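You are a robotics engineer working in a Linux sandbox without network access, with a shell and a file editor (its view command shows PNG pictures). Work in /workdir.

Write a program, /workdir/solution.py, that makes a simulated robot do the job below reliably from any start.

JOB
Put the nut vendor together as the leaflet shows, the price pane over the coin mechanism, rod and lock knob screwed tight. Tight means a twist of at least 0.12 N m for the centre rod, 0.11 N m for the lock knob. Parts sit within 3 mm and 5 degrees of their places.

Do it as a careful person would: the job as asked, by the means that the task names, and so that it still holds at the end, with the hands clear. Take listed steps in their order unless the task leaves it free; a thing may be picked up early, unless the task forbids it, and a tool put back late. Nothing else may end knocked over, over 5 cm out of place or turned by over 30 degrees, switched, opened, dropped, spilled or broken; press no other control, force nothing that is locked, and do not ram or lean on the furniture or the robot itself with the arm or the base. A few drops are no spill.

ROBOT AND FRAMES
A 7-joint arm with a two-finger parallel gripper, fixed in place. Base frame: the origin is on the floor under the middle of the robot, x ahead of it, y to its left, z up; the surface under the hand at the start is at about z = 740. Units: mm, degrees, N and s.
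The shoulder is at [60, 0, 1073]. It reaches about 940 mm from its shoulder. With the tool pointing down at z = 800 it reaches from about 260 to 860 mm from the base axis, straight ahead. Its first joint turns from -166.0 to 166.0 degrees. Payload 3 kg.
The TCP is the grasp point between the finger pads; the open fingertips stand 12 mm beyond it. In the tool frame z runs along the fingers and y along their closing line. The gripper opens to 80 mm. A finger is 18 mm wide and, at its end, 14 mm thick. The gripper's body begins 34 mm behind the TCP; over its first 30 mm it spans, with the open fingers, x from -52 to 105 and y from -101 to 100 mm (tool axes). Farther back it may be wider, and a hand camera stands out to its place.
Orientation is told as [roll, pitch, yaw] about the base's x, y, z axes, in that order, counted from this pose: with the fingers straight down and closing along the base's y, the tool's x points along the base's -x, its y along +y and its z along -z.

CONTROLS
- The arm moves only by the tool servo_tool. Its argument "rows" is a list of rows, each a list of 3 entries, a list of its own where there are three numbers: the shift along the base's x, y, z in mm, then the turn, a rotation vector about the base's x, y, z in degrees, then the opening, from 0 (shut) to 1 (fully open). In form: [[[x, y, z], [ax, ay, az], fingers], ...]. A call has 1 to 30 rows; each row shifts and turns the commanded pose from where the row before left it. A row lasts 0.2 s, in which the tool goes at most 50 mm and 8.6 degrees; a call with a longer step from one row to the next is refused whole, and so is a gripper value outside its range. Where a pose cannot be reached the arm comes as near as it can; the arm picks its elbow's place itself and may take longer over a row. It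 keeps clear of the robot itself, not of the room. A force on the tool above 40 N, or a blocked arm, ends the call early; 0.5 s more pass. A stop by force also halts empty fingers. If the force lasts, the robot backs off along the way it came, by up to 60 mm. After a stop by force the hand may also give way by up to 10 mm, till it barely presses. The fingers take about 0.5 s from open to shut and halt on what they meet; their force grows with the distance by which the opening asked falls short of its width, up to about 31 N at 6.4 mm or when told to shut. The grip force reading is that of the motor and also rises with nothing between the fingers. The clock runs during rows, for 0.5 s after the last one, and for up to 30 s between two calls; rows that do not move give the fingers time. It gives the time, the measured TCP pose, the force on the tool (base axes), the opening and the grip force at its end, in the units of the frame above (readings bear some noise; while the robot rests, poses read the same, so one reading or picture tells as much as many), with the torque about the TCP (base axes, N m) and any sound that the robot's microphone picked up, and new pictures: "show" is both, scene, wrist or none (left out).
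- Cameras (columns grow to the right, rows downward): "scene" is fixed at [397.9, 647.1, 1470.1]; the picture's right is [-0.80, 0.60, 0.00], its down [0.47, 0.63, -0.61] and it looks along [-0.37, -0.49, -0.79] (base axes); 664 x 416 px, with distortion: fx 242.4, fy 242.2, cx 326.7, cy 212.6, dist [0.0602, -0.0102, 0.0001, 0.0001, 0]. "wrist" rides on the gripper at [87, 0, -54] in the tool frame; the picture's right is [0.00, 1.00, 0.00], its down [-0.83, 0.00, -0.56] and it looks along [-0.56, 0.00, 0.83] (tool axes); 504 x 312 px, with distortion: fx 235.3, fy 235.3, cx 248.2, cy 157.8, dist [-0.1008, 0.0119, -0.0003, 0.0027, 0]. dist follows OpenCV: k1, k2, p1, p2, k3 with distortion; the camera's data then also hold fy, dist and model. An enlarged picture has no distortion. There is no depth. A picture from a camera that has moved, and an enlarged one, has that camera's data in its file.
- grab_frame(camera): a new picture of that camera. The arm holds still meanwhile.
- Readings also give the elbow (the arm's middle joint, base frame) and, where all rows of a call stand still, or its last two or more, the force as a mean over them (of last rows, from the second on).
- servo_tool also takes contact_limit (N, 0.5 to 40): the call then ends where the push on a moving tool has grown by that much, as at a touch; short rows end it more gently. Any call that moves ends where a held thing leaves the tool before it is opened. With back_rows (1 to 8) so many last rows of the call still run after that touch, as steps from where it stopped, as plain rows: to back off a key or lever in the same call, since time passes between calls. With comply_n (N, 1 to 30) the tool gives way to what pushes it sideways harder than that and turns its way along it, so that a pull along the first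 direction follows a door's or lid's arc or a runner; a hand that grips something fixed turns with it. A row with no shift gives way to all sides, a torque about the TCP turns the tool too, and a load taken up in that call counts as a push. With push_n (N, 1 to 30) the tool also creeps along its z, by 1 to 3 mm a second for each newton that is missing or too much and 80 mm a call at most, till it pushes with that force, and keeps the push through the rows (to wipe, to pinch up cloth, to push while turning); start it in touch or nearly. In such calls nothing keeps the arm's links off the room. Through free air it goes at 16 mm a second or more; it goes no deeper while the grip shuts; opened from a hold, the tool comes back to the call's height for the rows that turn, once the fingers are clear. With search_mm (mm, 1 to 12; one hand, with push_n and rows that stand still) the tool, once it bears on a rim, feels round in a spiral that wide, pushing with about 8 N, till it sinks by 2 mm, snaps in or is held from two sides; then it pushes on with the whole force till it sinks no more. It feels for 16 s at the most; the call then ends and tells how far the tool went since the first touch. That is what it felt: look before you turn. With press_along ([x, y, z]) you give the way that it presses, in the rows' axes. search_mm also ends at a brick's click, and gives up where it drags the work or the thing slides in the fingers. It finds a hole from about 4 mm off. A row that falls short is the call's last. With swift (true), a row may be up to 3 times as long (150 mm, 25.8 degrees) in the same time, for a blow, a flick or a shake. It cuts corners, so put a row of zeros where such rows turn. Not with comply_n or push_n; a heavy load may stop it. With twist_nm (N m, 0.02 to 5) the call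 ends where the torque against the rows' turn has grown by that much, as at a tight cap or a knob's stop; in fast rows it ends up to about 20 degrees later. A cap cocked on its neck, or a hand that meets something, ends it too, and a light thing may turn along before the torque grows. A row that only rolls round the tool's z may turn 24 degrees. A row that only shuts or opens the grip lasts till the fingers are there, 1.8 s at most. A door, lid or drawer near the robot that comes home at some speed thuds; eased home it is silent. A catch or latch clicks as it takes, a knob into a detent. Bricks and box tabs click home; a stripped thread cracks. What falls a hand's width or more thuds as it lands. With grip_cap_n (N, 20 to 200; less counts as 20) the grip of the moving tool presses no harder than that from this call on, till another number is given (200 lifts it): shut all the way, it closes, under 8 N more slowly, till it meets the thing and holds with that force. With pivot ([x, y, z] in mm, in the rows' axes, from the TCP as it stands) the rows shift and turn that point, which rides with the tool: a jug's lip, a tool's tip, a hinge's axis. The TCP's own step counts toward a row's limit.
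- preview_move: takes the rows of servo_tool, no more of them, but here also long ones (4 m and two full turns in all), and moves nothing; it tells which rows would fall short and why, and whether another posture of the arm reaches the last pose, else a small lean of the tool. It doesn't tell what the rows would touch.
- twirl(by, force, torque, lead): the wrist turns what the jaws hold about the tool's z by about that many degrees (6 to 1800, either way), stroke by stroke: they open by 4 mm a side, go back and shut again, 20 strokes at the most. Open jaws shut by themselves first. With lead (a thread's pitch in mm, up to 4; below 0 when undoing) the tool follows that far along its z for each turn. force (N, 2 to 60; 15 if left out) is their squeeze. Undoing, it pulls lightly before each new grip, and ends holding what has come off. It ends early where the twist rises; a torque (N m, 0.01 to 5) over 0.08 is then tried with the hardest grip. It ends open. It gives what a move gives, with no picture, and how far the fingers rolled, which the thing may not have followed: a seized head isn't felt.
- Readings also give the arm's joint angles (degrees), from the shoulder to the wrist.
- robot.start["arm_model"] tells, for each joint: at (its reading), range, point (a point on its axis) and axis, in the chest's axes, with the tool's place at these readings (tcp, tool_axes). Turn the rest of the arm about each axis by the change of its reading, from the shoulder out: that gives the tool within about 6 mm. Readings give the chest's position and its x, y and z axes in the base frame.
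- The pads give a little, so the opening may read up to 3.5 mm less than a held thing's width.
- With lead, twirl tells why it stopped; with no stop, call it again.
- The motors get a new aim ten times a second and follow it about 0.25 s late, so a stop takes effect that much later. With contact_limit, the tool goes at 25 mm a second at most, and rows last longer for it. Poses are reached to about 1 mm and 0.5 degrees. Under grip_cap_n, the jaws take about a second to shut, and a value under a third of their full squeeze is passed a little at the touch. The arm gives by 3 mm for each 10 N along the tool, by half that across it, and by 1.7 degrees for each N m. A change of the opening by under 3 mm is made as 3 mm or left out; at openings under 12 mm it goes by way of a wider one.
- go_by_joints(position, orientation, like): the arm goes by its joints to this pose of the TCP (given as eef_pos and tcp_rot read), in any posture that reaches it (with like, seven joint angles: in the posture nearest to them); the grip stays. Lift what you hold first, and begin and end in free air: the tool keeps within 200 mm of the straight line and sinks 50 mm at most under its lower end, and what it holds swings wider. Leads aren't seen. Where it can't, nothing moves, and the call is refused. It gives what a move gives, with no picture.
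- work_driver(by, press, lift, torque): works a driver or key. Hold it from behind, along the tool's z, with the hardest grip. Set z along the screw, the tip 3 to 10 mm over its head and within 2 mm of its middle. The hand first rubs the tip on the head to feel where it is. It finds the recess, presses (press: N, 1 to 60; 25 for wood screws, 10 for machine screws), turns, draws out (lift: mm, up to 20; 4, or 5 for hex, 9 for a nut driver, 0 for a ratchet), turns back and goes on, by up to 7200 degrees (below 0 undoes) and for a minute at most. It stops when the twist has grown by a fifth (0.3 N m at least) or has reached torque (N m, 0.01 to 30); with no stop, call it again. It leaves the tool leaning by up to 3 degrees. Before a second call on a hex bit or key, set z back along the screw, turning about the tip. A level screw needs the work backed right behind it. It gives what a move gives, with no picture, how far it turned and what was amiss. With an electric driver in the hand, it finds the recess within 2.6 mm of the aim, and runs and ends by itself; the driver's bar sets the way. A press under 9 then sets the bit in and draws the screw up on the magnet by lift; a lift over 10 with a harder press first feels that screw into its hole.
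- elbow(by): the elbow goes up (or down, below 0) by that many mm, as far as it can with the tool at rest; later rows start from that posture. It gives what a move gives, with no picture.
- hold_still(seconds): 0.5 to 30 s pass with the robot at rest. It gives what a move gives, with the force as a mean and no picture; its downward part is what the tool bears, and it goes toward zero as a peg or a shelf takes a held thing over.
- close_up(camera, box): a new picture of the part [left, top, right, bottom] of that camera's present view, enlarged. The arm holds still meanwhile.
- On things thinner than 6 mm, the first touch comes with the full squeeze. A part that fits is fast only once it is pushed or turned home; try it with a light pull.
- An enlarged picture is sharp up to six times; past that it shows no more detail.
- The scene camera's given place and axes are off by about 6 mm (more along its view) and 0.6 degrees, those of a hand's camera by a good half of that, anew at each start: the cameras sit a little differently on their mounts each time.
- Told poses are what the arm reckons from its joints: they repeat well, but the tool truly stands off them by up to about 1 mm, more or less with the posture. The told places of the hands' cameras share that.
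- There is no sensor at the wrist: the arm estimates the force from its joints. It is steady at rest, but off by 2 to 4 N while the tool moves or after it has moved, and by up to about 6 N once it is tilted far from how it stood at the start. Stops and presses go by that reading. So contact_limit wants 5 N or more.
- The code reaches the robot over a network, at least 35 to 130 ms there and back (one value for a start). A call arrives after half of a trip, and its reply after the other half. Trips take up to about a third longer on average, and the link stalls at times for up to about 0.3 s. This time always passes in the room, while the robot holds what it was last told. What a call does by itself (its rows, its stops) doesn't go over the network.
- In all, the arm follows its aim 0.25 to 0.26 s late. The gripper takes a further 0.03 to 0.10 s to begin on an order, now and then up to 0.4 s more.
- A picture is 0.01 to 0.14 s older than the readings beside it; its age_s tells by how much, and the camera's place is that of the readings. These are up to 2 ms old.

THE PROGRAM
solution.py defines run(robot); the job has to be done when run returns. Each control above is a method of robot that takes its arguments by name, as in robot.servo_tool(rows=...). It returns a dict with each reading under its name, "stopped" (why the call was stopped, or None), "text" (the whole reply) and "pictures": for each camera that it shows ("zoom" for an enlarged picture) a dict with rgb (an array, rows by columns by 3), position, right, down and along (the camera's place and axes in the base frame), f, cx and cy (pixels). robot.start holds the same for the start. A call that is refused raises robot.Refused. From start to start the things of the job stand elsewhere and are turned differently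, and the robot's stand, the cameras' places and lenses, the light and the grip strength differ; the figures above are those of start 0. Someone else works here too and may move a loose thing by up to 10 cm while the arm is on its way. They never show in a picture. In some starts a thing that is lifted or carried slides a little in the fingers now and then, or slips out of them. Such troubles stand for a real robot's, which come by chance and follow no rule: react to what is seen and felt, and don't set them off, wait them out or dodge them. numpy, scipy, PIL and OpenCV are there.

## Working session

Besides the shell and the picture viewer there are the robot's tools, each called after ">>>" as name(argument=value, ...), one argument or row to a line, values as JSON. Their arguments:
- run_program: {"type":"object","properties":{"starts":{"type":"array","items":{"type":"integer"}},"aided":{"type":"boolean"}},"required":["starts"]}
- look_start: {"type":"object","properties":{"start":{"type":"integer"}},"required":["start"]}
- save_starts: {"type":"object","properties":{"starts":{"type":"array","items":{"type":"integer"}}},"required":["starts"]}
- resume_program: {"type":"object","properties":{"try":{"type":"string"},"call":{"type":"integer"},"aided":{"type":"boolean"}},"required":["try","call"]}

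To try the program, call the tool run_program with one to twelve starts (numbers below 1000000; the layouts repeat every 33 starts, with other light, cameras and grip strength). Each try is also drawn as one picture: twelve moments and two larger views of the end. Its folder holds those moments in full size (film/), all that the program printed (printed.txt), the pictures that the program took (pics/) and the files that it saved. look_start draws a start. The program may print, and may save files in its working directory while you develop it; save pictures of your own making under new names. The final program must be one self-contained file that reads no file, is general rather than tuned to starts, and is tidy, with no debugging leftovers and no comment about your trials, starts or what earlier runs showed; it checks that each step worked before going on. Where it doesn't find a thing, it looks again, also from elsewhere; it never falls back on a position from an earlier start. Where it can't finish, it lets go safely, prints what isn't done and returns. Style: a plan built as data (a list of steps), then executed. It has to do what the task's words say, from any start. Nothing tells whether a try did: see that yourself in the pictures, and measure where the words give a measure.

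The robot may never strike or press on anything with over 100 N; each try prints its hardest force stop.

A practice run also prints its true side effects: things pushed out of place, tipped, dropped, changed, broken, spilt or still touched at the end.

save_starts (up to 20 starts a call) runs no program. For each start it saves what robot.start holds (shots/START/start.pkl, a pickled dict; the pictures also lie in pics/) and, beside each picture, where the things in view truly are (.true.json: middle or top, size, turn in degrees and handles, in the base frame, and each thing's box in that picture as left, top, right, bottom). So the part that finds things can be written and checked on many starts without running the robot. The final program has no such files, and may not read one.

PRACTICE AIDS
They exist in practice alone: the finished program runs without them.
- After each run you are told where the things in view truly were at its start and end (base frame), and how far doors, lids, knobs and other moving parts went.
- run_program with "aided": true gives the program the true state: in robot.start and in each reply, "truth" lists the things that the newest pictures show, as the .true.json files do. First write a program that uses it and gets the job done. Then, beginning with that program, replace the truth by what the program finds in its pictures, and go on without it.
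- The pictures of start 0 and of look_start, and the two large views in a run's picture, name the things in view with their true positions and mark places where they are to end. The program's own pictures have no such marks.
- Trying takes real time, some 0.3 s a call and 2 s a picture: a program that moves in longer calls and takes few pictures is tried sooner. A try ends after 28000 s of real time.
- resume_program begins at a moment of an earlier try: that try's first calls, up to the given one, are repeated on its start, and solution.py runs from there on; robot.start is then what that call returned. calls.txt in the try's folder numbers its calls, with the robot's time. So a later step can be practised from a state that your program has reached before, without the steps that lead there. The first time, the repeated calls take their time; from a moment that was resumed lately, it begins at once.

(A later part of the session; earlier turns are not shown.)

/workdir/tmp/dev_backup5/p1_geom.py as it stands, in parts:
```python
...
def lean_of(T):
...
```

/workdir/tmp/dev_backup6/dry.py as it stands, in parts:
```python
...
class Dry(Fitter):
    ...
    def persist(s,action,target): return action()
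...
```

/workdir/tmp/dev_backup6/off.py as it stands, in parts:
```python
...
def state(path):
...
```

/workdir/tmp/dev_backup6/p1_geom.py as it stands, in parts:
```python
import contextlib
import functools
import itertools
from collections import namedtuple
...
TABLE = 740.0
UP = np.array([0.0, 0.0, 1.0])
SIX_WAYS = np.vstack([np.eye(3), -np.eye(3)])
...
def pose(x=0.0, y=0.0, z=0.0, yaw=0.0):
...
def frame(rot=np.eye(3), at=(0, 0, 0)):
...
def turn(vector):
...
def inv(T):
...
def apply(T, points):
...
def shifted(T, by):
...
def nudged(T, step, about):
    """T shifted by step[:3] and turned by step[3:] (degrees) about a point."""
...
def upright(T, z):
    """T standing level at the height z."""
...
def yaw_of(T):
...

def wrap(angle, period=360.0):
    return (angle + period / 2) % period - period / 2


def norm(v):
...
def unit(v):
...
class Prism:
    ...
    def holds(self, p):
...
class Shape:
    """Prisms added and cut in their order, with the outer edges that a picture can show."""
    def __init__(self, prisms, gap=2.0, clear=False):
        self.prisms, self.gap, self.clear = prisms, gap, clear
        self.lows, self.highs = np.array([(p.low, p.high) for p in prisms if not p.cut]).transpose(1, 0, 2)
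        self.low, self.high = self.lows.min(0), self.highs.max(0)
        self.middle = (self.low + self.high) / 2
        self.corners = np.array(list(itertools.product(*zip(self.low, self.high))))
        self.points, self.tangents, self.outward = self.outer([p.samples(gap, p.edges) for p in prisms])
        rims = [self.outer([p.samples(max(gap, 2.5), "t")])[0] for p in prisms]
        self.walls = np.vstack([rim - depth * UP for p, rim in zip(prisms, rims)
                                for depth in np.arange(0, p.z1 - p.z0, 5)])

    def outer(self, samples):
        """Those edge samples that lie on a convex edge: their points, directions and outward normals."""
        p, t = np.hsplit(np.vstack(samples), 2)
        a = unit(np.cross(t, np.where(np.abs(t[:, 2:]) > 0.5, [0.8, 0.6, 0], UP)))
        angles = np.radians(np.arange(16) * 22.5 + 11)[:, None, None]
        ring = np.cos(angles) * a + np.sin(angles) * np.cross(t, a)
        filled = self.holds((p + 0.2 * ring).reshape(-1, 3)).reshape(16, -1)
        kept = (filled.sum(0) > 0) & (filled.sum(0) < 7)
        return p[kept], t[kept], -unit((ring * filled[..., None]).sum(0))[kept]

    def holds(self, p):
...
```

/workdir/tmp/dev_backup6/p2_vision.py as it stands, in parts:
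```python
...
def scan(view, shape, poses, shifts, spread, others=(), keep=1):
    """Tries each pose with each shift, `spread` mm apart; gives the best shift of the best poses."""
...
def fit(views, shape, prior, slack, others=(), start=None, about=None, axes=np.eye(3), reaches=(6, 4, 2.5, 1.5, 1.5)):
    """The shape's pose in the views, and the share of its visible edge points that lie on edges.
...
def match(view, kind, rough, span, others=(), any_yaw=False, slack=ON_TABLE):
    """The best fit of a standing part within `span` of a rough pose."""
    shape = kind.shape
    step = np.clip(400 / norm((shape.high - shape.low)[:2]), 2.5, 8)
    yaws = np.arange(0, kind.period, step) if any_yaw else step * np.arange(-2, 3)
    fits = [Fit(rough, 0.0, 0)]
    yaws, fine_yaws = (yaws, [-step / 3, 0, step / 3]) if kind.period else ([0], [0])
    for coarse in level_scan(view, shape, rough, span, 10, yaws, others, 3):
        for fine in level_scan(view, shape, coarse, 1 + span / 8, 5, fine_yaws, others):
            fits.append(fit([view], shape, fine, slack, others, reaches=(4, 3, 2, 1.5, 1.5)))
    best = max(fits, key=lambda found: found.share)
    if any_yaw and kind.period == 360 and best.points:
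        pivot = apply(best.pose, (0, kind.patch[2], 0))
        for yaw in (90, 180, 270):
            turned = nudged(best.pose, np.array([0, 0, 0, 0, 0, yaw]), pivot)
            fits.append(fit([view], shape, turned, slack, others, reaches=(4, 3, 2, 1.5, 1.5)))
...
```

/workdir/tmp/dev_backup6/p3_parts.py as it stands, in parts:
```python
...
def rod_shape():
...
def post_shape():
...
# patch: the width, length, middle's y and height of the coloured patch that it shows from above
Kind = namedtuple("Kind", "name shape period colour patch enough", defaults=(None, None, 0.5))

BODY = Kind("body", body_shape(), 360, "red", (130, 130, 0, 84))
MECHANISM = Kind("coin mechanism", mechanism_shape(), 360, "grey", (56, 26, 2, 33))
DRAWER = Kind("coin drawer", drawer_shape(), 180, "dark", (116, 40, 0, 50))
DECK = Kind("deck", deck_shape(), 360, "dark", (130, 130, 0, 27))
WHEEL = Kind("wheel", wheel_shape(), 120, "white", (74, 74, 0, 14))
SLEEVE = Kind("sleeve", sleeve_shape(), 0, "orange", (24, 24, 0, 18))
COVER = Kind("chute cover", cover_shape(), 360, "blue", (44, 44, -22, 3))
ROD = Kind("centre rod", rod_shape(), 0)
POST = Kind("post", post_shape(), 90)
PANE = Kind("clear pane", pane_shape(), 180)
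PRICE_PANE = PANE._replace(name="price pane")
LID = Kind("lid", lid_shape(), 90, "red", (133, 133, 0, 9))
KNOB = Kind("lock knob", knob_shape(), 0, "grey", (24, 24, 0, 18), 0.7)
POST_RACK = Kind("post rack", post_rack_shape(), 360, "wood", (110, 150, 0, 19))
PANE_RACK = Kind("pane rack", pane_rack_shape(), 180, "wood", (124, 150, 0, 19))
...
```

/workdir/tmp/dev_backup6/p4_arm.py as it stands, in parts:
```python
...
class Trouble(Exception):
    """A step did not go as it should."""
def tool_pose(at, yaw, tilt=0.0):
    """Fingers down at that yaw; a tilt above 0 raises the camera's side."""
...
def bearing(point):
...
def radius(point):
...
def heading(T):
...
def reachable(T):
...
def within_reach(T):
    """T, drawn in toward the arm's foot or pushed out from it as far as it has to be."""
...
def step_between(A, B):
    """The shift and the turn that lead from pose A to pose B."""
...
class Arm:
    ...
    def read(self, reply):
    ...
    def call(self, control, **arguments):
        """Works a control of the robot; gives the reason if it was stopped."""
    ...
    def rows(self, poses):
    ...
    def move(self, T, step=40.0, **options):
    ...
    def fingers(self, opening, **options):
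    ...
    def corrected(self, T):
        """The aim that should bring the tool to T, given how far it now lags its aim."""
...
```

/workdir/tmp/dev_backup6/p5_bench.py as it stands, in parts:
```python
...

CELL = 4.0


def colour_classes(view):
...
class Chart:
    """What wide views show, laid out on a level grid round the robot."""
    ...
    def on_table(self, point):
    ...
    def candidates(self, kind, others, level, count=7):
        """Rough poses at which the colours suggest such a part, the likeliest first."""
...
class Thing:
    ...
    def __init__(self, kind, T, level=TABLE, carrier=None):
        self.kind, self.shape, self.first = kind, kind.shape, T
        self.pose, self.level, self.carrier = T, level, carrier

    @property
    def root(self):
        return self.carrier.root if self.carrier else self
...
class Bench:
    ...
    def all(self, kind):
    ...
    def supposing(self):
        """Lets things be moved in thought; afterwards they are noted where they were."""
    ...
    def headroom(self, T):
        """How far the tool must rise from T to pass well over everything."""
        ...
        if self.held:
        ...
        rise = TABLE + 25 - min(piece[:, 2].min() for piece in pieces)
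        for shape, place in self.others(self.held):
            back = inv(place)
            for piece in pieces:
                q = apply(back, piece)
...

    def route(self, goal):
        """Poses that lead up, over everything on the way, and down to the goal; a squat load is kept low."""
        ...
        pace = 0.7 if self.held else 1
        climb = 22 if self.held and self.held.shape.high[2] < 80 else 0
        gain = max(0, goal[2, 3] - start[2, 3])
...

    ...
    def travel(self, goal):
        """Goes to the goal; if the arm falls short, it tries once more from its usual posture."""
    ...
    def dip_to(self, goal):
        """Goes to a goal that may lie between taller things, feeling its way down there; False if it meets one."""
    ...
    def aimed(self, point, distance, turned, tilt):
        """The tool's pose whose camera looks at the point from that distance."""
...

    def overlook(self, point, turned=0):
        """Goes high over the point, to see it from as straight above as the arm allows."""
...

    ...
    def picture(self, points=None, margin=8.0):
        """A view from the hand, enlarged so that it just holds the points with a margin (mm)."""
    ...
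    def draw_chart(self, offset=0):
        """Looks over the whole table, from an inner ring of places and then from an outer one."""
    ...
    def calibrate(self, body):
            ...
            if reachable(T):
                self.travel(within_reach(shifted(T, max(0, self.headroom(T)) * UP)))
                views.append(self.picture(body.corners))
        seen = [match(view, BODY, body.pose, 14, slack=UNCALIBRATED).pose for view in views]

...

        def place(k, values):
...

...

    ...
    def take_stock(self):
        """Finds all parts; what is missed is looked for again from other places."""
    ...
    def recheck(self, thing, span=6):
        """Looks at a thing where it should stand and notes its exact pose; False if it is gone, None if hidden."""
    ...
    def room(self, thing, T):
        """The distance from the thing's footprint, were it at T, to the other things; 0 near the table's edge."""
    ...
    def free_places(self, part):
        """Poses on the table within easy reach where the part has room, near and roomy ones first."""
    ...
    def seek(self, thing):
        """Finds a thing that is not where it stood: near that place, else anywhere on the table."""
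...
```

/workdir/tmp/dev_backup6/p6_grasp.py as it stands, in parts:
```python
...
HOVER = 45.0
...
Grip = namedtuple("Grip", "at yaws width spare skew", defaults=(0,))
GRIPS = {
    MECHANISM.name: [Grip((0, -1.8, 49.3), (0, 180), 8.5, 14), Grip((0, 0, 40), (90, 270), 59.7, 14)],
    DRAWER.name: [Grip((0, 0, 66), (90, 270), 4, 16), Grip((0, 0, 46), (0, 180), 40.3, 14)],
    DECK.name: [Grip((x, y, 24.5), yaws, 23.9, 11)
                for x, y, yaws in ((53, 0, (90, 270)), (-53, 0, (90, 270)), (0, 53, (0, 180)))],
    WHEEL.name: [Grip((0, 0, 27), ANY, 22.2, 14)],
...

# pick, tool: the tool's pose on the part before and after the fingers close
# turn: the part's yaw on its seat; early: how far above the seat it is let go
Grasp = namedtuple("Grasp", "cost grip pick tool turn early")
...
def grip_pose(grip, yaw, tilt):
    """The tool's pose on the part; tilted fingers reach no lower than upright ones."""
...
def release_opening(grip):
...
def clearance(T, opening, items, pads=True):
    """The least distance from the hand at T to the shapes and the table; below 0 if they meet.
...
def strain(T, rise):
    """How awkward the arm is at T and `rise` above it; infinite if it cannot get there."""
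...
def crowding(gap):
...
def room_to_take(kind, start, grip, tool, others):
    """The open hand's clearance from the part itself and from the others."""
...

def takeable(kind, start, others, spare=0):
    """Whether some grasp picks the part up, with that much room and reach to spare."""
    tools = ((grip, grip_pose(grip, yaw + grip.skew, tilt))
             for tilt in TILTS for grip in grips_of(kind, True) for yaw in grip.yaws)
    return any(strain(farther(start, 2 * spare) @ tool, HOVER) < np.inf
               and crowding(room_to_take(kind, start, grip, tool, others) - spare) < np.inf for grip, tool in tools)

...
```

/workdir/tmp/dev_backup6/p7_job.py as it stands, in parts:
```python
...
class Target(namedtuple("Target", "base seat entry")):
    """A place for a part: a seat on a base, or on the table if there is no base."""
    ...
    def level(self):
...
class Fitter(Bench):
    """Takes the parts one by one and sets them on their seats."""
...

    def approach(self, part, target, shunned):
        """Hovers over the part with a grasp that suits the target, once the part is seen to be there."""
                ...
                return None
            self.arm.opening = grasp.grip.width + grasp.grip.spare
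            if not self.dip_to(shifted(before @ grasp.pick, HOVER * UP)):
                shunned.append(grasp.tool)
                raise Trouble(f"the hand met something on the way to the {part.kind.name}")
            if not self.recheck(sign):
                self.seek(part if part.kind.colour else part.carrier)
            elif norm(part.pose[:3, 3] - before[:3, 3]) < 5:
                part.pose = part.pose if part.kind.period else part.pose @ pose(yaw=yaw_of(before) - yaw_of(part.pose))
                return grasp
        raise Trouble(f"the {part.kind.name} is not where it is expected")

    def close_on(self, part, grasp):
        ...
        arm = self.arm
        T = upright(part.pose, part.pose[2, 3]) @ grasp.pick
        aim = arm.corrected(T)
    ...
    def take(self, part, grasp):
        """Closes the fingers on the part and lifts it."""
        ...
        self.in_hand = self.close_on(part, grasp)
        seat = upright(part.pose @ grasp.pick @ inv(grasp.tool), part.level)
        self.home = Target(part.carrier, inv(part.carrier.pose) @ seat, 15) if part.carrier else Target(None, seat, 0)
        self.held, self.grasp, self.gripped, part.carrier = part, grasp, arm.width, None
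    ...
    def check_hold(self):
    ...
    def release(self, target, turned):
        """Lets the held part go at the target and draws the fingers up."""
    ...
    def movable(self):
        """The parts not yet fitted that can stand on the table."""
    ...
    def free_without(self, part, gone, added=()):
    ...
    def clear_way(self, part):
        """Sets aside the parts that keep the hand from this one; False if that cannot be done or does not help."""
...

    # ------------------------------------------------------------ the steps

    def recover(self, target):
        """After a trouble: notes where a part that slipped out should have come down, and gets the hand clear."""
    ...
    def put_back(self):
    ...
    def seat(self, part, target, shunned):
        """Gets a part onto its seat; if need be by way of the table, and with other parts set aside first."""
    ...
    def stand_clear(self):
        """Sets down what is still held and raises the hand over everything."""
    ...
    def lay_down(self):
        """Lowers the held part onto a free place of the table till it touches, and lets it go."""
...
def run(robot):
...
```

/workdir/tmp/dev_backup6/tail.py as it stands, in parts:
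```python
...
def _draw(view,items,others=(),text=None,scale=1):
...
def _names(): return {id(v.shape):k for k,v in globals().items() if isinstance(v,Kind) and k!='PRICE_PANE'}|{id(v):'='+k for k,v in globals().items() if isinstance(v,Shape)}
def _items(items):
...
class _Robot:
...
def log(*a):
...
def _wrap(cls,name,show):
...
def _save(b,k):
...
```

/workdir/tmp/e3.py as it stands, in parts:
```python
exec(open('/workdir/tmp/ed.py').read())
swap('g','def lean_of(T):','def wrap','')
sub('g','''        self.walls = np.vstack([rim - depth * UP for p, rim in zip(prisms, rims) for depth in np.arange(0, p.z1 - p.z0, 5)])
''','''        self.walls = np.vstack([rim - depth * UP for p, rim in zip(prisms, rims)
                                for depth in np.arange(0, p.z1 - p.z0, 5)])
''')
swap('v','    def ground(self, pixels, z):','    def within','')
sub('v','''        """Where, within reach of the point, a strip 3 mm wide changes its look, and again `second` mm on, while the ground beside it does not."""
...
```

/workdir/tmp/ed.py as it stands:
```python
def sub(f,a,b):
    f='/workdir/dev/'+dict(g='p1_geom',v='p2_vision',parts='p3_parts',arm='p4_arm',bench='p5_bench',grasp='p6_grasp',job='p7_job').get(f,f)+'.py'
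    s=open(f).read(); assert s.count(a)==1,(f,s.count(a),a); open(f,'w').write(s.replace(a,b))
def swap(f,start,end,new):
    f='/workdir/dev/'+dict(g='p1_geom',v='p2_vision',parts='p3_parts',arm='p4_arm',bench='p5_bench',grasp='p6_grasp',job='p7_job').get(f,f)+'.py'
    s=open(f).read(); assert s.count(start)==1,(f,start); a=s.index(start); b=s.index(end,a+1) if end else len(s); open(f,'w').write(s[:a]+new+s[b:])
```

```bash
cd /workdir && cat > tmp/e1.py <<'EOF'
exec(open('/workdir/tmp/ed.py').read())
# ---- geometry
sub('g','import contextlib\n','import contextlib\nimport copy\n')
sub('g','''        self.middle = (self.low + self.high) / 2
''','''        self.middle, self.tall = (self.low + self.high) / 2, self.high[2] > 80
''')
sub('g','''    def outer(self, samples):
''','''    @functools.cached_property
    def all_round(self):
        """The same shape with all of its edges, for views from any side."""
        prisms = [copy.copy(prism) for prism in self.prisms]
        for prism in prisms:
            prism.edges = "tbs"
        return Shape(prisms, max(self.gap, 1.0), self.clear)

    def resting(self, lean):
        """The shape's pose at that lean about its x, with its middle over the origin and its lowest point level with it."""
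        T = frame(turn((lean, 0, 0)))
        lowest = apply(T, np.vstack([prism.corners for prism in self.prisms]))[:, 2].min()
        return shifted(T, -np.r_[apply(T, self.middle)[:2], lowest])

    def outer(self, samples):
''')
sub('g','''def wrap(angle''','''def lean_of(T):
    """The angle by which T leans from upright, counted about its own x."""
    return np.degrees(np.copysign(np.arccos(np.clip(T[2, 2], -1, 1)), T[2, 1]))


def wrap(angle''')
# ---- vision
sub('v','''    """The best fit of a standing part within `span` of a rough pose."""
    shape = kind.shape
    step = np.clip(400 / norm((shape.high - shape.low)[:2]), 2.5, 8)
''','''    """The best fit of a part on the level of a rough pose, within `span` of it."""
    shape = kind.shape
    step = np.clip(400 / norm(rough[:2, :3] @ (shape.high - shape.low)), 2.5, 8)
''')
sub('v','(0, kind.patch[2], 0))','(0, kind.patch[2], shape.middle[2]))')
s=open('/workdir/dev/p2_vision.py').read()
s+='''

def match_fallen(views, kind, lean, place, others):
    """The best fit of a part that lies at about that lean near the place, in a view from above and slanting ones."""
    shape = kind.shape.all_round
    lying = kind._replace(shape=shape, period=360 if lean % 180 else kind.period)
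    T = match(views[0], lying, place @ shape.resting(lean), 30, others, any_yaw=True).pose
    middle = apply(T, shape.middle)
    sloping = [nudged(T, np.r_[0, 0, 0, slope * T[:3, 0]], middle) for slope in range(-16, 17, 4)]
    rises = np.outer(np.arange(-20, 36), unit(views[0].eye - middle))
    starts = [T, *[start for view in views[1:] for start in scan(view, shape, sloping, rises, 1.5, others, 2)]]
    return max((fit(views, shape, start, (3, 3, 3, 4, 4, 4), others) for start in starts), key=lambda found: found.share)
'''
open('/workdir/dev/p2_vision.py','w').write(s)
# ---- parts
sub('parts','''Kind = namedtuple("Kind", "name shape period colour patch enough", defaults=(None, None, 0.5))''',
'''# enough: the share of its edges that must fit a picture; leans: how it may come to lie after a fall
Kind = namedtuple("Kind", "name shape period colour patch enough leans", defaults=(None, None, 0.5, ()))''')
sub('parts','"grey", (56, 26, 2, 33))','"grey", (56, 26, 2, 33), leans=(45, 90, -90, 180))')
sub('parts','"orange", (24, 24, 0, 18))','"orange", (24, 24, 0, 18), leans=(78, 180))')
sub('parts','rod_shape(), 0)','rod_shape(), 0, "grey", (16, 90, 0, 14), leans=(90,))')
sub('parts','post_shape(), 90)','post_shape(), 90, "grey", (14, 100, 0, 14), leans=(90,))')
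sub('parts','(24, 24, 0, 18), 0.7)','(24, 24, 0, 18), 0.7, leans=(90, 180))')
EOF
python3 tmp/e1.py && cat dev/core.py | head -40
```

```text
import pickle,sys,os
for _f in ('p1_geom','p2_vision','p3_parts','p4_arm','p5_bench'): exec(open(f'/workdir/dev/{_f}.py').read())
sys.path.insert(0,'/workdir')
from tools_mont import mont
def tukey(error, width): return np.clip(1 - (error / width) ** 2, 0, 1) ** 2
def load(run): return pickle.load(open(f'/workdir/runs/{run}/log.pkl','rb'))
def draw(view,items,scale=2,others=(),crop=None,text=None):
    im=cv2.resize(np.ascontiguousarray(view.rgb[:,:,::-1]),None,fx=scale,fy=scale,interpolation=cv2.INTER_CUBIC)
    allp=[]
    for shape,T in items:
        p,t=view.visible(shape,T,others)
        if not len(p): continue
        at,n=view.lines(T,p,t); off,st=view.edges_near(at,n,1.5); allp.append(at)
        for a,o,s in zip(at,off,st):
            c=(0,255,0) if abs(o)<0.9 and s>0.2 else (255,0,255)
            q=((a+0.5)*scale-0.5)*16
            cv2.circle(im,(int(q[0]),int(q[1])),12,c,-1,cv2.LINE_AA,4)
    if crop is not None and allp:
        a=np.vstack(allp)*scale; lo=np.maximum(a.min(0)-crop,0).astype(int); hi=(a.max(0)+crop).astype(int); im=np.ascontiguousarray(im[lo[1]:hi[1],lo[0]:hi[0]])
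    if text: cv2.putText(im,text,(3,14),0,0.5,(0,255,255),1)
    return im
def ortho(view,T,xr,yr,ppm=6,grid=10):
    "picture on the plane z=0 of frame T"
    xs=np.arange(xr[0],xr[1],1/ppm); ys=np.arange(yr[1],yr[0],-1/ppm)
    X,Y=np.meshgrid(xs,ys); P=apply(T,np.stack([X,Y,0*X],-1)); uv=view.project(P).astype(np.float32)
    im=cv2.remap(np.ascontiguousarray(view.rgb[:,:,::-1]),uv,None,cv2.INTER_CUBIC); ov=im.copy()
    for x in np.arange(np.ceil(xr[0]/grid)*grid,xr[1],grid):
        u=int(round((x-xr[0])*ppm)); cv2.line(ov,(u,0),(u,im.shape[0]),(0,255,255),1); cv2.putText(im,'%g'%x,(u+2,10),0,0.35,(0,255,255),1);cv2.putText(ov,'%g'%x,(u+2,10),0,0.35,(0,255,255),1)
    for y in np.arange(np.ceil(yr[0]/grid)*grid,yr[1],grid):
        v=int(round((yr[1]-y)*ppm)); cv2.line(ov,(0,v),(im.shape[1],v),(0,255,255),1); cv2.putText(im,'%g'%y,(0,v-2),0,0.35,(0,255,255),1);cv2.putText(ov,'%g'%y,(0,v-2),0,0.35,(0,255,255),1)
    return cv2.addWeighted(im,0.7,ov,0.3,0)
XZ=frame(np.array([[1,0,0],[0,0,-1],[0,1,0.]]))  # plane x,z
YZ=frame(np.array([[0,0,1],[1,0,0],[0,1,0.]]))  # plane y,z
def bundle(objs,mount=np.eye(4),free_mount=True,view_sigma=(0.35,0.03),reaches=(8,6,4,3,2,1.5,1.5,1.5),verbose=True):
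    """objs: list of dict(make,dims,free,T,views,slack)."""
    allv=[]
    for o in objs:
        for v in o['views']:
            if not any(v is a for a in allv): allv.append(v)
    for v in allv: v.corr=getattr(v,'corr',np.zeros(6))
```

```bash
cd /workdir && cat > tmp/e2.py <<'EOF'
exec(open('/workdir/tmp/ed.py').read())
sub('bench','''        self.pose, self.level, self.carrier = T, level, carrier

''','''        self.pose, self.level, self.carrier = T, level, carrier
        self.astray = False

''')
sub('bench','''        for shape, place in self.others(self.held):
            back = inv(place)
            for piece''','''        for shape, place in self.others(self.held):
            back = inv(upright(place, place[2, 3]))
            for piece''')
sub('bench','self.held and self.held.shape.high[2] < 80','self.held and not self.held.shape.tall')
sub('bench','''    def overlook(self''','''    def go_above(self, T):
        """Goes to T, or as near to it as the arm's reach and the things below allow."""
        self.travel(within_reach(shifted(T, max(0, self.headroom(T)) * UP)))

    def overlook(self''')
sub('bench','''                self.travel(within_reach(shifted(T, max(0, self.headroom(T)) * UP)))
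                views''','''                self.go_above(T)
                views''')
s=open('/workdir/dev/p5_bench.py').read()
s+='''
    def ground(self, point, others):
        """A pose on whatever lies uppermost under the point."""
        column = np.r_[point[:2], TABLE] + np.arange(230)[:, None] * UP
        solid = [column[shape.holds(apply(inv(T), column)), 2].max(initial=TABLE) for shape, T in others]
        return pose(*point[:2], max(solid))

    def survey(self, part, place):
        """The pose of a part that lies near the place in any way, from three views of it; None if it is not there."""
        size = norm(part.shape.high - part.shape.low) / 2
        middle = place[:3, 3] + 0.7 * size * UP
        around = middle + (size + 20) * SIX_WAYS
        self.overlook(middle)
        views = [self.picture(around)]
        for turned in (0, 90):
            self.go_above(self.aimed(middle, 300, turned, 0))
            views.append(self.picture(around))
        fits = [match_fallen(views, part.kind, lean, place, self.others(part)) for lean in (0, *part.kind.leans)]
        twins = [thing.middle for thing in self.things if thing.kind is part.kind and thing is not part]
        fits = [found for found in fits if found.share >= FALLEN_SHARE and found.points > 100
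                and all(norm(apply(found.pose, part.shape.middle) - twin) > 12 for twin in twins)]
        return max(fits, key=lambda found: found.share).pose if fits else None

    def fall_places(self, part):
        """Where a fallen part may be: where it came down, then where its colour shows near by, then anywhere."""
        yield self.ground(part.middle, self.others(part))
        alike = self.others(part, *self.all(POST_RACK), *self.all(PANE_RACK))
        views = []
        for turned in (0, 90):
            self.overlook(np.r_[part.middle[:2], TABLE], turned)
            views.append(self.picture())
        for near in (True, False):
            if not near:
                self.draw_chart(7)
            chart = Chart(views, self.chart.table) if near else self.chart
            for rough in chart.candidates(part.kind, alike, TABLE, 3):
                yield self.ground(apply(rough, (0, part.kind.patch[2], 0)), self.others(part))

    def search(self, part):
        """Finds a fallen part and notes how it lies; False if it is not found."""
        T = next((T for T in (self.survey(part, place) for place in self.fall_places(part)) if T is not None), None)
        if T is None:
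            return False
        if abs(lean_of(T)) < 5:
            T = upright(T, TABLE if T[2, 3] < TABLE + 2 else T[2, 3])
        if not (part.carrier and T[2, 2] == 1 and norm(T[:3, 3] - part.pose[:3, 3]) < 4):
            part.carrier, part.level = None, T[2, 3]
        part.pose = T
        return True
'''
open('/workdir/dev/p5_bench.py','w').write(s)
sub('bench','CELL = 4.0\n','CELL = 4.0\nFALLEN_SHARE = 0.45\n')

sub('grasp','''# pick, tool: the''','''# grips across a part that lies, at points of its axis
WAISTS = {
    MECHANISM.name: [Grip((0, 0, z), (0, 180), 59.7, 16) for z in (32, 22)],
    SLEEVE.name: [Grip((0, 0, 15), (0, 180), 27, 18)],
    ROD.name: [Grip((0, 0, z), (0, 180), 16, 16) for z in (71, 45, 12)],
    POST.name: [Grip((0, 0, z), (0, 180), 13.8, 16) for z in (84, 98, 55)],
    KNOB.name: [Grip((0, 0, 9), (0, 180), 27, 18)],
}

# pick, tool: the''')
sub('grasp','''    """Whether some grasp picks the part up, with that much room and reach to spare."""
''','''    """Whether some grasp picks the part up, with that much room and reach to spare."""
    if abs(lean_of(start)) > 5:
        return any(fallen_grasps(kind, start, others))
''')
sub('grasp','''def takeable(''','''def likenesses(kind, T):
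    """The poses in which a fallen part looks the same as at T, and has its x level."""
    if kind is POST:
        return [T, T @ frame(turn((0, 180, 0)), (0, 0, kind.shape.high[2]))]
    return [T @ pose(yaw=yaw) for yaw in range(0, 180 if T[2, 2] < -0.98 and not kind.period else 1, 30)]


def fallen_grasps(kind, start, others):
    """The ways to take a part that lies or leans: each is a pose of the part and a grasp on it."""
    for T in likenesses(kind, start):
        tools = [(grip, grip_pose(grip, yaw, tilt)) for grip in GRIPS[kind.name] if T[2, 2] > 0.85
                 for yaw in grip.yaws for tilt in (0, 16)]
        for grip, tilt, depth in itertools.product(WAISTS.get(kind.name, ()), (46, 38, 22, 0, -22), (9, 5)):
            above = grip._replace(at=apply(T, grip.at) + (11.5 - depth) * UP)
            tools += [(grip, inv(T) @ grip_pose(above, np.degrees(np.arctan2(-T[0, 0], T[1, 0])) + yaw, tilt))
                      for yaw in grip.yaws]
        for grip, tool in tools:
            cost = strain(T @ tool, HOVER)
            cost += crowding(room_to_take(kind, T, grip, tool, others)) if cost < np.inf else 0
            if cost < np.inf:
                yield T, Grasp(cost, grip, tool, tool, 0, 0)


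def takeable(''')

sub('job','''            if not self.recheck(sign):
                self.seek(part if part.kind.colour else part.carrier)
            elif norm(part.pose[:3, 3] - before[:3, 3]) < 5:
                part.pose = part.pose if part.kind.period else part.pose @ pose(yaw=yaw_of(before) - yaw_of(part.pose))
                return grasp
''','''            part.astray = not self.recheck(sign)
            if part.astray:
                self.seek(part.carrier if part.shape.tall and part.carrier else part)
            elif norm(part.pose[:3, 3] - before[:3, 3]) < 5:
                part.pose = pose(*part.pose[:3, 3], yaw_of(part.pose if part.kind.period else before))
                return grasp
''')
sub('job','''            self.arm.opening = grasp.grip.width + grasp.grip.spare
            if not self.dip_to(shifted(before @ grasp.pick, HOVER * UP)):
                shunned.append(grasp.tool)
                raise Trouble(f"the hand met something on the way to the {part.kind.name}")
''','''            self.hover(before, grasp, shunned)
''')
sub('job','''    def approach(self''','''    def hover(self, T, grasp, shunned):
        """Brings the open hand over a part at T."""
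        self.arm.opening = grasp.grip.width + grasp.grip.spare
        if not self.dip_to(shifted(T @ grasp.pick, HOVER * UP)):
            shunned.append(grasp.tool)
            raise Trouble("the hand met something on its way down")

    def approach(self''')
sub('job','T = upright(part.pose, part.pose[2, 3]) @ grasp.pick','T = part.pose @ grasp.pick')
sub('job','''        seat = upright(part.pose @ grasp.pick @ inv(grasp.tool), part.level)
''','''        seat = part.pose @ grasp.pick @ inv(grasp.tool)
        seat[2, 3] = part.level
''')
sub('job','''    # ------------------------------------------------------------ the steps
''','''    # ------------------------------------------------------------ fallen parts

    def righting(self, part, shunned):
        """A way to take a fallen part and a pose on the table for it: upright, about to fall upright, or handier."""
        kind, shape, others = part.kind, part.shape, self.others(part)
        ways = list(fallen_grasps(kind, part.pose, others))
        ways.sort(key=lambda way: way[1].cost + 8 * sum(norm(step_between(way[1].tool, old)) < 9 for old in shunned))
        places = self.free_places(part._replace(), 20)
        for lean in (0, *(() if shape.tall else (10, 18, 26)), 105, None):
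            for T, grasp in ways:
                if lean == 105 and abs(lean_of(T)) < 135:
                    continue
                yield

    def retrieve(self, part, shunned):
        pass

    # ------------------------------------------------------------ the steps
''')
EOF
echo
```

```text
(no output)
```

```bash
cd /workdir && python3 - <<'EOF'
s=open('tmp/e2.py').read()
a=s.index("sub('job','''    # ------------------------------------------------------------ the steps")
s=s[:a]+r'''
sub('job',"""    # ------------------------------------------------------------ the steps
""",'''+"'''"+r'''    # ------------------------------------------------------------ fallen parts

    def landings(self, part, grasp, lean, places):
        """The poses at that lean on the places in which the hand can set the part down, the easiest first."""
        rest, opening = part.shape.resting(lean), release_opening(grasp.grip)
        tool = pose(z=TABLE) @ rest @ grasp.tool
        if tool[2, 2] > -0.66 or clearance(tool, opening, ()) < 0.4 + 2 * (abs(lean) < 45):
            return []
        others, needed = self.others(part), 15 + 0.45 * abs(rest[:2, 2] @ (0, part.shape.high[2]))
        poses = [place @ pose(yaw=yaw) @ rest for place in places if self.room(part, place) > needed
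                 for yaw in range(0, 360, 90)]
        costs = [strain(T @ grasp.tool, HOVER) + crowding(clearance(T @ grasp.tool, opening, others)) for T in poses]
        return [poses[k] for k in np.argsort(costs, kind="stable") if costs[k] < np.inf]

    def righting(self, part, ways, places):
        """A way to take a fallen part and a pose to leave it in: upright, about to drop upright, or on its side."""
        leans = [lean for lean in (0, 10, 17, 24) if lean * part.shape.high[2] < 500] + [100, 112]
        for lean, (T, grasp) in itertools.product(leans, ways):
            if lean < 90 or abs(lean_of(T)) > 135:
                for sign in (1, -1) if abs(lean_of(T)) > 135 else (np.sign(lean_of(T)),):
                    for goal in self.landings(part, grasp, sign * lean, places):
                        return T, grasp, goal
        return None

    def relaying(self, part, ways, places):
        """A way to take a fallen part, and a pose in which it still lies but can be righted."""
        for T, grasp in ways[:6]:
            lean = min(part.kind.leans or (0,), key=lambda rest: abs(wrap(abs(rest) - abs(lean_of(T)))))
            for goal in self.landings(part, grasp, np.copysign(lean, lean_of(T)), places)[:6]:
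                if self.righting(part, fallen_grasps(part.kind, goal, self.others(part)), places):
                    return T, grasp, goal
        return None

    def stand_up(self, part):
        """Makes one move toward standing a fallen part up."""
        if not takeable(part.kind, part.pose, self.others(part)):
            self.clear_way(part)
        ways, places = fallen_grasps(part.kind, part.pose, self.others(part)), self.free_places(part)[:30]
        ways = [way for way in ways if all(norm(step_between(way[1].tool, old)) > 9 for old in self.failed)] or ways
        plan = self.righting(part, ways, places) or self.relaying(part, ways, places)
        if not plan:
            raise Trouble(f"there is no way to stand the {part.kind.name} up")
        part.pose, grasp, goal = plan
        part.level = part.pose[2, 3]
        self.failed.append(grasp.tool)
        self.hover(part.pose, grasp, [])
        self.take(part, grasp)
        self.lay_down(goal)
        self.failed.clear()

    def retrieve(self, part):
        """Finds a part that went astray and, if it lies, stands it up."""
        for _ in range(5):
            if part.shape.clear or not self.search(part) or lean_of(part.pose) == 0:
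                part.astray = False
                return
            self.stand_up(part)
        raise Trouble(f"the {part.kind.name} does not stand up")

    # ------------------------------------------------------------ the steps
'''+"'''"+r''')
sub('job',"""self.gripped = None, None, 0.0
""","""self.gripped = None, None, 0.0
        self.failed = []
""")
sub('job',"""place.level, place.pose
""","""place.level, place.pose
            part.astray = True
""")
sub('job',"""                    self.put_back()
                if trouble and""","""                    self.put_back()
                for thing in self.things:
                    if thing.astray:
                        self.retrieve(thing)
                if trouble and""")
swap('job',"    def lay_down(self):","\n\ndef run(robot)","")
sub('job',"""                self.lay_down()
""","""                places = [T for T in self.free_places(self.held) if reachable(T @ inv(self.in_hand))]
                self.lay_down(places[0] if places else upright(self.held.pose, TABLE))
""")
sub('job',"""    def let_go(self, grip):""",'''+"'''"+r'''    def lay_down(self, T):
        """Lowers the held part to a pose on the table till it touches, and lets it go."""
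        self.travel(shifted(T, 30 * UP) @ inv(self.in_hand))
        self.arm.move(self.arm.corrected(shifted(T, -2 * UP) @ inv(self.in_hand)), 3, contact_limit=6.5)
        self.check_hold()
        self.release(Target(None, T, 0), 0)

    def let_go(self, grip):'''+"'''"+r''')
sub('grasp',"""    for T in likenesses(kind, start):
""","""    ways = []
    for T in likenesses(kind, start):
""")
sub('grasp',"""            if cost < np.inf:
                yield T, Grasp(cost, grip, tool, tool, 0, 0)
""","""            ways += [(T, Grasp(cost, grip, tool, tool, 0, 0))] * bool(cost < np.inf)
    return sorted(ways, key=lambda way: way[1].cost)
""")
sub('grasp',"return any(fallen_grasps(kind, start, others))","return bool(fallen_grasps(kind, start, others))")
'''
open('tmp/e2.py','w').write(s)
EOF
python3 tmp/e2.py && tail -30 dev/p7_job.py | head -18 && ./build.sh final && cat > tmp/up.py <<'EOF'
exec(open('/workdir/dev/off.py').read())
import glob
rng=np.random.default_rng(int(sys.argv[1]))
for path in sys.argv[2:]:
    b=state(path); b.failed=[]
    for kind in (POST,ROD,KNOB,SLEEVE,MECHANISM):
      for lean in kind.leans:
        part=b.all(kind)[0]; out=[]; t0=time.time()
        for trial in range(4):
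          with b.supposing():
            home=part.middle
            for _ in range(200):
                P=pose(*(home[:2]+rng.normal(0,60,2)),TABLE,rng.uniform(0,360))
                g=b.ground(P[:3,3],b.others(part)); T=shifted(P,(g[2,3]-TABLE)*UP)@part.shape.resting(lean)
                pts=apply(T,part.shape.walls)+UP
                if g[2,3]<TABLE+22 and b.chart.on_table(P[:3,3]) and not any(s.holds(apply(inv(A),pts)).any() for s,A in b.others(part)): break
            part.pose=T; part.carrier=None; txt=f'r{radius(T[:3,3]):.0f}z{g[2,3]-TABLE:.0f}:'
            for k in range(4):
                ways=fallen_grasps(kind,part.pose,b.others(part)); places=b.free_places(part)[:30]
                plan=b.righting(part,ways,places) or b.relaying(part,ways,places)
                if not plan: txt+=f'NONE({len(ways)},{b.free_without(part,b.movable())})'; break
                T,g,goal=plan; l=lean_of(goal); tl=lambda A: np.degrees(np.arcsin(A[2,0]))
                txt+=f'[{tl(T@g.tool):.0f}>{tl(goal@g.tool):.0f} l{l:.0f}]'
                if abs(l)<30: break
                rest=min(kind.leans,key=lambda r:abs(wrap(abs(r)-abs(l)))); part.pose=goal@inv(part.shape.resting(l))@part.shape.resting(np.copysign(rest,l))
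            out.append(txt)
        print(kind.name[-5:],lean,' '.join(out),f'{time.time()-t0:.0f}s',flush=True)
EOF
OMP_NUM_THREADS=1 python3 tmp/up.py 1 runs/039_start33/state0.pkl runs/039_start37/state4.pkl
```

```text
                self.persist(functools.partial(self.screw, part, step.thread, target), target)

    def stand_clear(self):
        """Sets down what is still held and raises the hand over everything."""
        if self.held:
            with contextlib.suppress(Trouble):
                self.put_back()
        if self.held:
            with contextlib.suppress(Trouble):
                places = [T for T in self.free_places(self.held) if reachable(T @ inv(self.in_hand))]
                self.lay_down(places[0] if places else upright(self.held.pose, TABLE))
        with contextlib.suppress(Trouble):
            self.arm.shift(max(0, self.headroom(self.arm.aim) + 60) * UP, 8, contact_limit=15)



def run(robot):
    fitter, done = Fitter(robot), 0
post 90 r590z0:[38>38 l90][46>-44 l0] r728z19:[46>-44 l0] r600z19:NONE(0,True) r703z19:[-22>-22 l90][46>-44 l0] 6s
e rod 90 r637z19:[46>-44 l0] r684z0:[-22>-22 l90][46>-44 l0] r667z0:[22>22 l90][46>-44 l0] r674z19:[-22>-22 l90][46>-44 l0] 4s
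 knob 90 r601z0:[22>22 l90][-22>44 l24] r580z0:NONE(0,False) r632z0:[0>0 l90][-22>44 l24] r571z0:[38>38 l90][-22>44 l24] 3s
 knob 180 r511z0:[46>-22 l112][-0>-0 l90][-22>44 l24] r560z0:NONE(0,True) r555z0:[-22>46 l-112][-22>44 l-24] r613z0:NONE(0,False) 3s
leeve 78 r733z10:[-22>46 l10] r685z0:[-0>-0 l78][-22>46 l10] r687z0:[0>0 l78][46>-22 l10] r634z10:NONE(0,True) 2s
leeve 180 r689z10:NONE(0,True) r735z0:NONE(0,False) r766z0:NONE(0,False) r699z0:NONE(0,False) 1s
anism 45 r432z0:NONE(0,True) r359z0:[22>-23 l0] r269z0:[22>-23 l0] r343z0:[38>-7 l0] 3s
anism 90 r344z0:[0>0 l90][46>-34 l10] r385z0:[-22>-22 l90][46>-34 l10] r385z0:NONE(0,False) r355z0:NONE(0,True) 5s
anism -90 r404z0:[0>0 l-90][46>-34 l-10] r422z0:[-22>-22 l-90][46>-34 l-10] r310z0:[22>22 l-90][46>-34 l-10] r415z0:NONE(0,False) 5s
anism 180 r389z13:[46>-22 l112][46>-34 l10] r393z0:NONE(0,False) r373z0:[-22>46 l112][46>-34 l10] r322z0:[38>-30 l-112][46>-34 l-10] 4s
post 90 r696z19:[0>-0 l90][46>-44 l0] r832z19:NONE(0,True) r728z19:NONE(0,True) r756z19:NONE(0,True) 4s
e rod 90 r711z0:[-22>-22 l90][46>-44 l0] r803z0:[0>0 l90][46>-44 l0] r766z19:NONE(0,True) r829z19:NONE(0,True) 2s
 knob 90 r687z0:[-22>44 l24] r654z0:[0>0 l90][-22>44 l24] r639z0:[-22>44 l24] r603z0:[22>22 l90][46>-20 l24] 2s
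 knob 180 r642z0:[-22>46 l-112][-22>44 l-24] r644z0:[-22>46 l-112][-22>44 l-24] r649z0:[-22>46 l-112][-22>44 l-24] r685z0:[-22>46 l112][-22>44 l24] 3s
leeve 78 r481z0:[46>46 l78][-22>46 l10] r416z0:[-22>46 l10] r445z0:[46>46 l78][-22>46 l10] r431z0:NONE(0,False) 2s
leeve 180 r501z0:NONE(0,False) r511z0:NONE(0,False) r466z0:NONE(0,False) r471z0:NONE(0,False) 2s
anism 45 r399z0:NONE(0,False) r461z0:NONE(0,False) r374z0:[0>-35 l10] r417z0:[-0>45 l0] 2s
anism 90 r416z0:[46>-34 l10] r415z0:[-22>-22 l90][46>-34 l10] r475z0:[-22>-22 l90][46>-34 l10] r429z0:[46>-34 l10] 4s
anism -90 r514z0:[-22>-22 l-90][46>-34 l-10] r481z0:[0>0 l-90][46>-34 l-10] r400z0:[0>0 l-90][46>-34 l-10] r347z0:[0>0 l-90][46>-34 l-10] 6s
anism 180 r411z0:[46>-22 l112][-22>-22 l90][46>-34 l10] r413z0:[-22>46 l-112][46>-34 l-10] r400z0:NONE(0,False) r407z0:[46>-22 l-112][0>-0 l-90][46>-34 l-10] 6s
```

```bash
cd /workdir && cat > tmp/e3.py <<'EOF'
exec(open('/workdir/tmp/ed.py').read())
swap('grasp','# grips across a part that lies','# pick, tool: the','''# grips on a part that lies: across it, or on its two ends; yaws count from its x
LYING_GRIPS = {
    MECHANISM.name: [Grip((0, 0, 32), (0, 180), 59.7, 14), Grip((0, 0, 20), (0, 180), 59.7, 14),
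                     Grip((0, -2, 22), (90, 270), 44, 14)],
    SLEEVE.name: [Grip((0, 0, 15), (0, 180), 27, 12), Grip((0, 0, 10), (90, 270), 20.2, 16)],
    ROD.name: [Grip((0, 0, z), (0, 180), 16, 12) for z in (71, 40, 10)],
    POST.name: [Grip((0, 0, z), (0, 180), 13.8, 12) for z in (84, 100, 55)],
    KNOB.name: [Grip((0, 0, 9), (0, 180), 27, 12), Grip((0, 0, 9.5), (90, 270), 19.1, 12)],
}

''')
swap('grasp','def fallen_grasps','def takeable','''def lying_tools(kind, T):
    """Grips and tool poses on a part that lies at T, with the fingers' tips some way below the gripped point."""
    across = np.degrees(np.arctan2(-T[0, 0], T[1, 0]))
    for grip in LYING_GRIPS.get(kind.name, ()):
        at = apply(T, grip.at)
        tips = max(at[2] - 9, apply(T, kind.shape.outline)[:, 2].min() + 2)
        for yaw, tilt in itertools.product(grip.yaws, (46, 38, 28, 14, 0, -14, -24, -40)):
            if yaw % 180 == 0 or abs(T[2, 2]) < 0.3:
                yield grip, inv(T) @ grip_pose(grip._replace(at=(*at[:2], tips + 11.5)), across + yaw, tilt)


def fallen_grasps(kind, start, others):
    """The ways to take a part that lies or leans, the easiest first: each is a pose of the part and a grasp."""
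    ways = []
    for T in likenesses(kind, start):
        usual = [(grip, grip_pose(grip, yaw, 0)) for grip in GRIPS[kind.name] for yaw in grip.yaws if T[2, 2] > 0.85]
        for grip, tool in usual or lying_tools(kind, T):
            cost = strain(T @ tool, HOVER)
            if cost < np.inf:
                ways.append((T, Grasp(cost + crowding(room_to_take(kind, T, grip, tool, others)), grip, tool, tool, 0, 0)))
    return sorted((way for way in ways if way[1].cost < np.inf), key=lambda way: way[1].cost)


''')
sub('g','''        lowest = apply(T, np.vstack([prism.corners for prism in self.prisms]))[:, 2].min()
        return shifted(T, -np.r_[apply(T, self.middle)[:2], lowest])
''','''        return shifted(T, -np.r_[apply(T, self.middle)[:2], apply(T, self.outline)[:, 2].min()])
''')
sub('g','''        self.points, self.tangents''','''        self.outline = np.vstack([p.corners for p in prisms if not p.cut])
        self.points, self.tangents''')
sub('job','\n\n\n\ndef run','\n\n\ndef run')
EOF
python3 tmp/e3.py && sed -i 's/rng.normal(0,60,2)/rng.normal(0,35,2)/' tmp/up.py && (OMP_NUM_THREADS=1 python3 tmp/up.py 1 runs/039_start33/state0.pkl > tmp/u1.txt & OMP_NUM_THREADS=1 python3 tmp/up.py 2 runs/039_start38/state0.pkl >tmp/u2.txt; wait); cat tmp/u1.txt tmp/u2.txt | sed 's/\[[-0-9]*>[-0-9]* l\([-0-9]*\)\]/ \1/g'
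```

```text
post 90 r694z19: 90 0 r618z19:NONE(0,True) r686z19:NONE(0,True) r722z19: 90 0 7s
e rod 90 r651z19: 90 0 r598z0: 90 0 r648z19: 0 r675z19: 90 0 3s
 knob 90 r590z0:NONE(2,True) r579z0:NONE(1,True) r597z0:NONE(11,True) r584z0:NONE(1,True) 6s
 knob 180 r614z0: -112NONE(28,True) r573z0: -112NONE(13,True) r540z0: 112NONE(13,True) r569z0: -112NONE(13,True) 14s
leeve 78 r683z0: 78 10 r679z0: 78 17 r754z0: 10 r683z0: 17 2s
leeve 180 r733z0: 112 10 r719z0: 180 112 10 r701z0: 112 10 r747z0: -112 -10 3s
anism 45 r379z0: 0 r308z0: 0 r344z0: 0 r441z0:NONE(0,True) 2s
anism 90 r426z0:NONE(0,True) r358z13: 90 10 r398z0: 10 r406z0:NONE(0,True) 3s
anism -90 r395z0: -90 -10 r373z0: -10 r361z0: -90 -10 r389z0:NONE(0,True) 5s
anism 180 r382z0:NONE(0,True) r367z0: 180 -112NONE(24,True) r385z0:NONE(0,False) r403z0: -112 -10 8s
post 90 r447z0: 0 r431z19:NONE(0,True) r507z19:NONE(0,True) r545z19:NONE(0,True) 3s
e rod 90 r445z0:NONE(0,False) r404z0:NONE(0,True) r544z19: 0 r467z19: 0 1s
 knob 90 r557z0:NONE(19,True) r582z0:NONE(17,True) r586z0:NONE(16,True) r498z0:NONE(13,True) 11s
 knob 180 r526z0: -112NONE(24,True) r542z0: -112NONE(24,True) r577z0: 112NONE(24,True) r585z0: -112NONE(18,True) 12s
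leeve 78 r655z0: 10 r598z0: 10 r699z0: 10 r642z0: 10 1s
leeve 180 r629z0: 112 10 r706z0: 112 10 r645z0: -112 -10 r645z0: 112 10 3s
anism 45 r371z0: 0 r339z0: 0 r447z0: 0 r407z0: 0 3s
anism 90 r436z0: 10 r381z0: 10 r390z0: 10 r331z0: 90 10 4s
anism -90 r460z0: -90 -10 r359z0: -90 -10 r364z0: -90 -10 r426z0: -10 6s
anism 180 r386z0: 112 10 r406z0: -112 -10 r393z0: -112 -10 r397z0: -112 -10 6s
```

```bash
cd /workdir && cat > tmp/e4.py <<'EOF'
exec(open('/workdir/tmp/ed.py').read())
sub('grasp','Grip((0, 0, 9), (0, 180), 27, 12)','Grip((0, 0, 11), (0, 180), 27, 12)')
sub('job','(0, 10, 17, 24) if lean * part.shape.high[2] < 500','(0, 10, 20, 30) if lean * part.shape.high[2] < 650')
EOF
python3 tmp/e4.py; sed -i 's/for kind in (POST,ROD,KNOB,SLEEVE,MECHANISM)/for kind in (KNOB,SLEEVE)/' tmp/up.py; (OMP_NUM_THREADS=1 python3 tmp/up.py 1 runs/039_start33/state0.pkl > tmp/u1.txt & OMP_NUM_THREADS=1 python3 tmp/up.py 2 runs/039_start38/state0.pkl >tmp/u2.txt; wait); cat tmp/u1.txt tmp/u2.txt
cat > dev/t_drop.py <<'EOF'
def _drop(b,part,rng,dist=None,zs=None):
    "practice only: lets go of a part on its way to the vendor"
    B=b.all(BODY)[0]; z={POST:215,ROD:200,PANE:220,PRICE_PANE:220,KNOB:250,SLEEVE:150,MECHANISM:110,COVER:150,WHEEL:150,DRAWER:110,LID:250,DECK:150}[part.kind]
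    g=b.approach(part,Target(None,part.pose,1),[])
    if not g: return False
    b.take(part,g); a=b.arm
    d=B.pose[:3,3]-part.pose[:3,3]; T=shifted(part.pose,d*(1,1,0)); T[2,3]=TABLE+z
    goal=within_reach(pose(*T[:3,3],yaw_of(T)+bearing(T[:3,3])-bearing(part.pose[:3,3]))@inv(b.in_hand)); poses=b.route(goal)
    if not part.shape.tall:
        up=shifted(a.aim,45*UP); tilt=rng.uniform(35,60); T=tool_pose(up[:3,3]+np.r_[rng.normal(0,15,2),0],heading(up),tilt)
        T=within_reach(shifted(T,max(0,b.headroom(T)-12)*UP)); b.travel(T); a.fingers(g.grip.width+12); log('DROP',part.kind.name,round(tilt)); return True
    s=25+np.cumsum(norm(np.diff([a.aim[:3,3]]+[p[:3,3] for p in poses],axis=0))); dist=dist or rng.uniform(130,330)
    k=min(int(np.searchsorted(s,dist)),len(poses)-3,26); rows=a.rows(poses[:k+3])
    for r in rows[k:]: r[2]=(g.grip.width+6)/80
    a.call(b.robot.servo_tool,rows=rows); a.aim=a.pose; a.opening=g.grip.width+6
    log('DROP',part.kind.name,'after',round(s[k]),'moved',(poses[k][:3,3]-(b.home.pose@g.tool)[:3,3]).round())
    return True
def run(robot):
    b=Fitter(_Robot(robot)); b.take_stock(); rng=np.random.default_rng(int(robot.start['pictures']['wrist']['f']*1000)); _save(b,0)
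    near=lambda k: sorted(b.all(k),key=lambda t:radius(t.middle))
    todo=[*near(KNOB),*near(SLEEVE)[:2],*near(MECHANISM),*near(ROD),*near(POST)[:3]]
    for part in todo:
        target=Target(b.all(BODY)[0],pose(),10); done=''
        try:
            if not _drop(b,part,rng): continue
            b.gripped=1000; b.recover(target); n=b.robot.n
            b.persist(lambda: None,Target(None,pose(),0)); done=f'calls {n}-{b.robot.n}'
        except Trouble as e:
            done='FAILED'; b.recover(target); b.stand_clear(); part.astray=False
        log('RESULT',part.kind.name,done,(part.pose[:3,3]-(0,0,TABLE)).round(1),round(lean_of(part.pose))); print(part.kind.name[-6:],done)
EOF
cat >> dev/tail.py <<'EOF'
_mf=match_fallen
def match_fallen(views,kind,lean,place,others):
    _depth[0]+=1
    try: r=_mf(views,kind,lean,place,others)
    finally: _depth[0]-=1
    name=_names()[id(kind.shape)]; txt=f"{views[0].n} {name} {lean} {r.share:.2f}/{r.points} lean {lean_of(r.pose):.0f}"
    log('    fallen',txt,(apply(r.pose,kind.shape.middle)-(0,0,TABLE)).round(1),'place',(place[:3,3]-(0,0,TABLE)).round())
    _os.makedirs('dbg',exist_ok=True); cv2.imwrite(f'dbg/{views[0].n:04d}_fallen_{name}_{lean}.jpg',np.hstack([_draw(v,[(kind.shape.all_round,r.pose)],others,txt) for v in views]),[1,92])
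    with open('fits.pkl','ab') as f: _pickle.dump(dict(n=[v.n for v in views],tag='fallen',name=name,lean=lean,prior=place,others=_items(others),pose=r.pose,share=r.share,points=r.points),f)
    return r
_wrap(Bench,'search',lambda b,a,r: f"SEARCH {a[0].kind.name} {r} lean {lean_of(a[0].pose):.0f} {(a[0].middle-(0,0,TABLE)).round()} carrier {a[0].carrier and a[0].carrier.kind.name}")
_ld=Fitter.lay_down
def _lay_down(b,T): log(f'  #{b.robot.n} lay_down lean {lean_of(b.home.pose):.0f}>{lean_of(T):.0f} tilt {np.degrees(np.arcsin((b.home.pose@b.grasp.tool)[2,0])):.0f}>{np.degrees(np.arcsin((T@b.grasp.tool)[2,0])):.0f} grip {b.grasp.grip.at} at',T[:3,3].round()); _ld(b,T)
Fitter.lay_down=_lay_down
EOF
./build.sh t_drop.py
```

```text
 knob 90 r597z0:NONE(0,False) r542z0:NONE(0,False) r571z0:[-14>-14 l90][-14>46 l30] r593z0:[0>0 l90][-14>46 l30] 2s
 knob 180 r557z0:[46>-22 l112][-0>-0 l90][-14>46 l30] r604z0:[-24>44 l112][46>-24 l20] r554z0:[46>-22 l-112][0>-0 l-90][-14>46 l-30] r587z0:NONE(0,False) 4s
leeve 78 r601z0:[38>-20 l20] r721z0:[-14>44 l20] r772z0:[-14>-14 l78][46>-22 l10] r778z0:[-24>44 l10] 2s
leeve 180 r710z0:NONE(0,True) r719z0:[-24>44 l112][-24>44 l10] r698z0:[-24>44 l-112][-24>44 l-10] r714z0:[-24>44 l-112][-24>44 l-10] 2s
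 knob 90 r585z0:[-14>46 l30] r466z0:[0>0 l90][46>-24 l20] r531z0:[46>46 l90][-14>46 l30] r516z0:[14>14 l90][46>-24 l20] 3s
 knob 180 r576z0:[46>-22 l112][46>-24 l20] r548z0:[46>-22 l-112][46>-24 l-20] r589z0:[-24>44 l-112][46>46 l-90][-14>46 l-30] r560z0:[46>-22 l-112][46>-24 l-20] 4s
leeve 78 r676z0:[-24>44 l10] r601z0:[-24>44 l10] r686z0:[46>-22 l10] r677z0:[-24>44 l10] 1s
leeve 180 r698z0:[-24>44 l-112][-24>44 l-10] r674z0:[-24>44 l-112][-24>44 l-10] r626z0:[-24>44 l-112][-24>44 l-10] r676z0:[-24>44 l112][-24>44 l10] 3s
```

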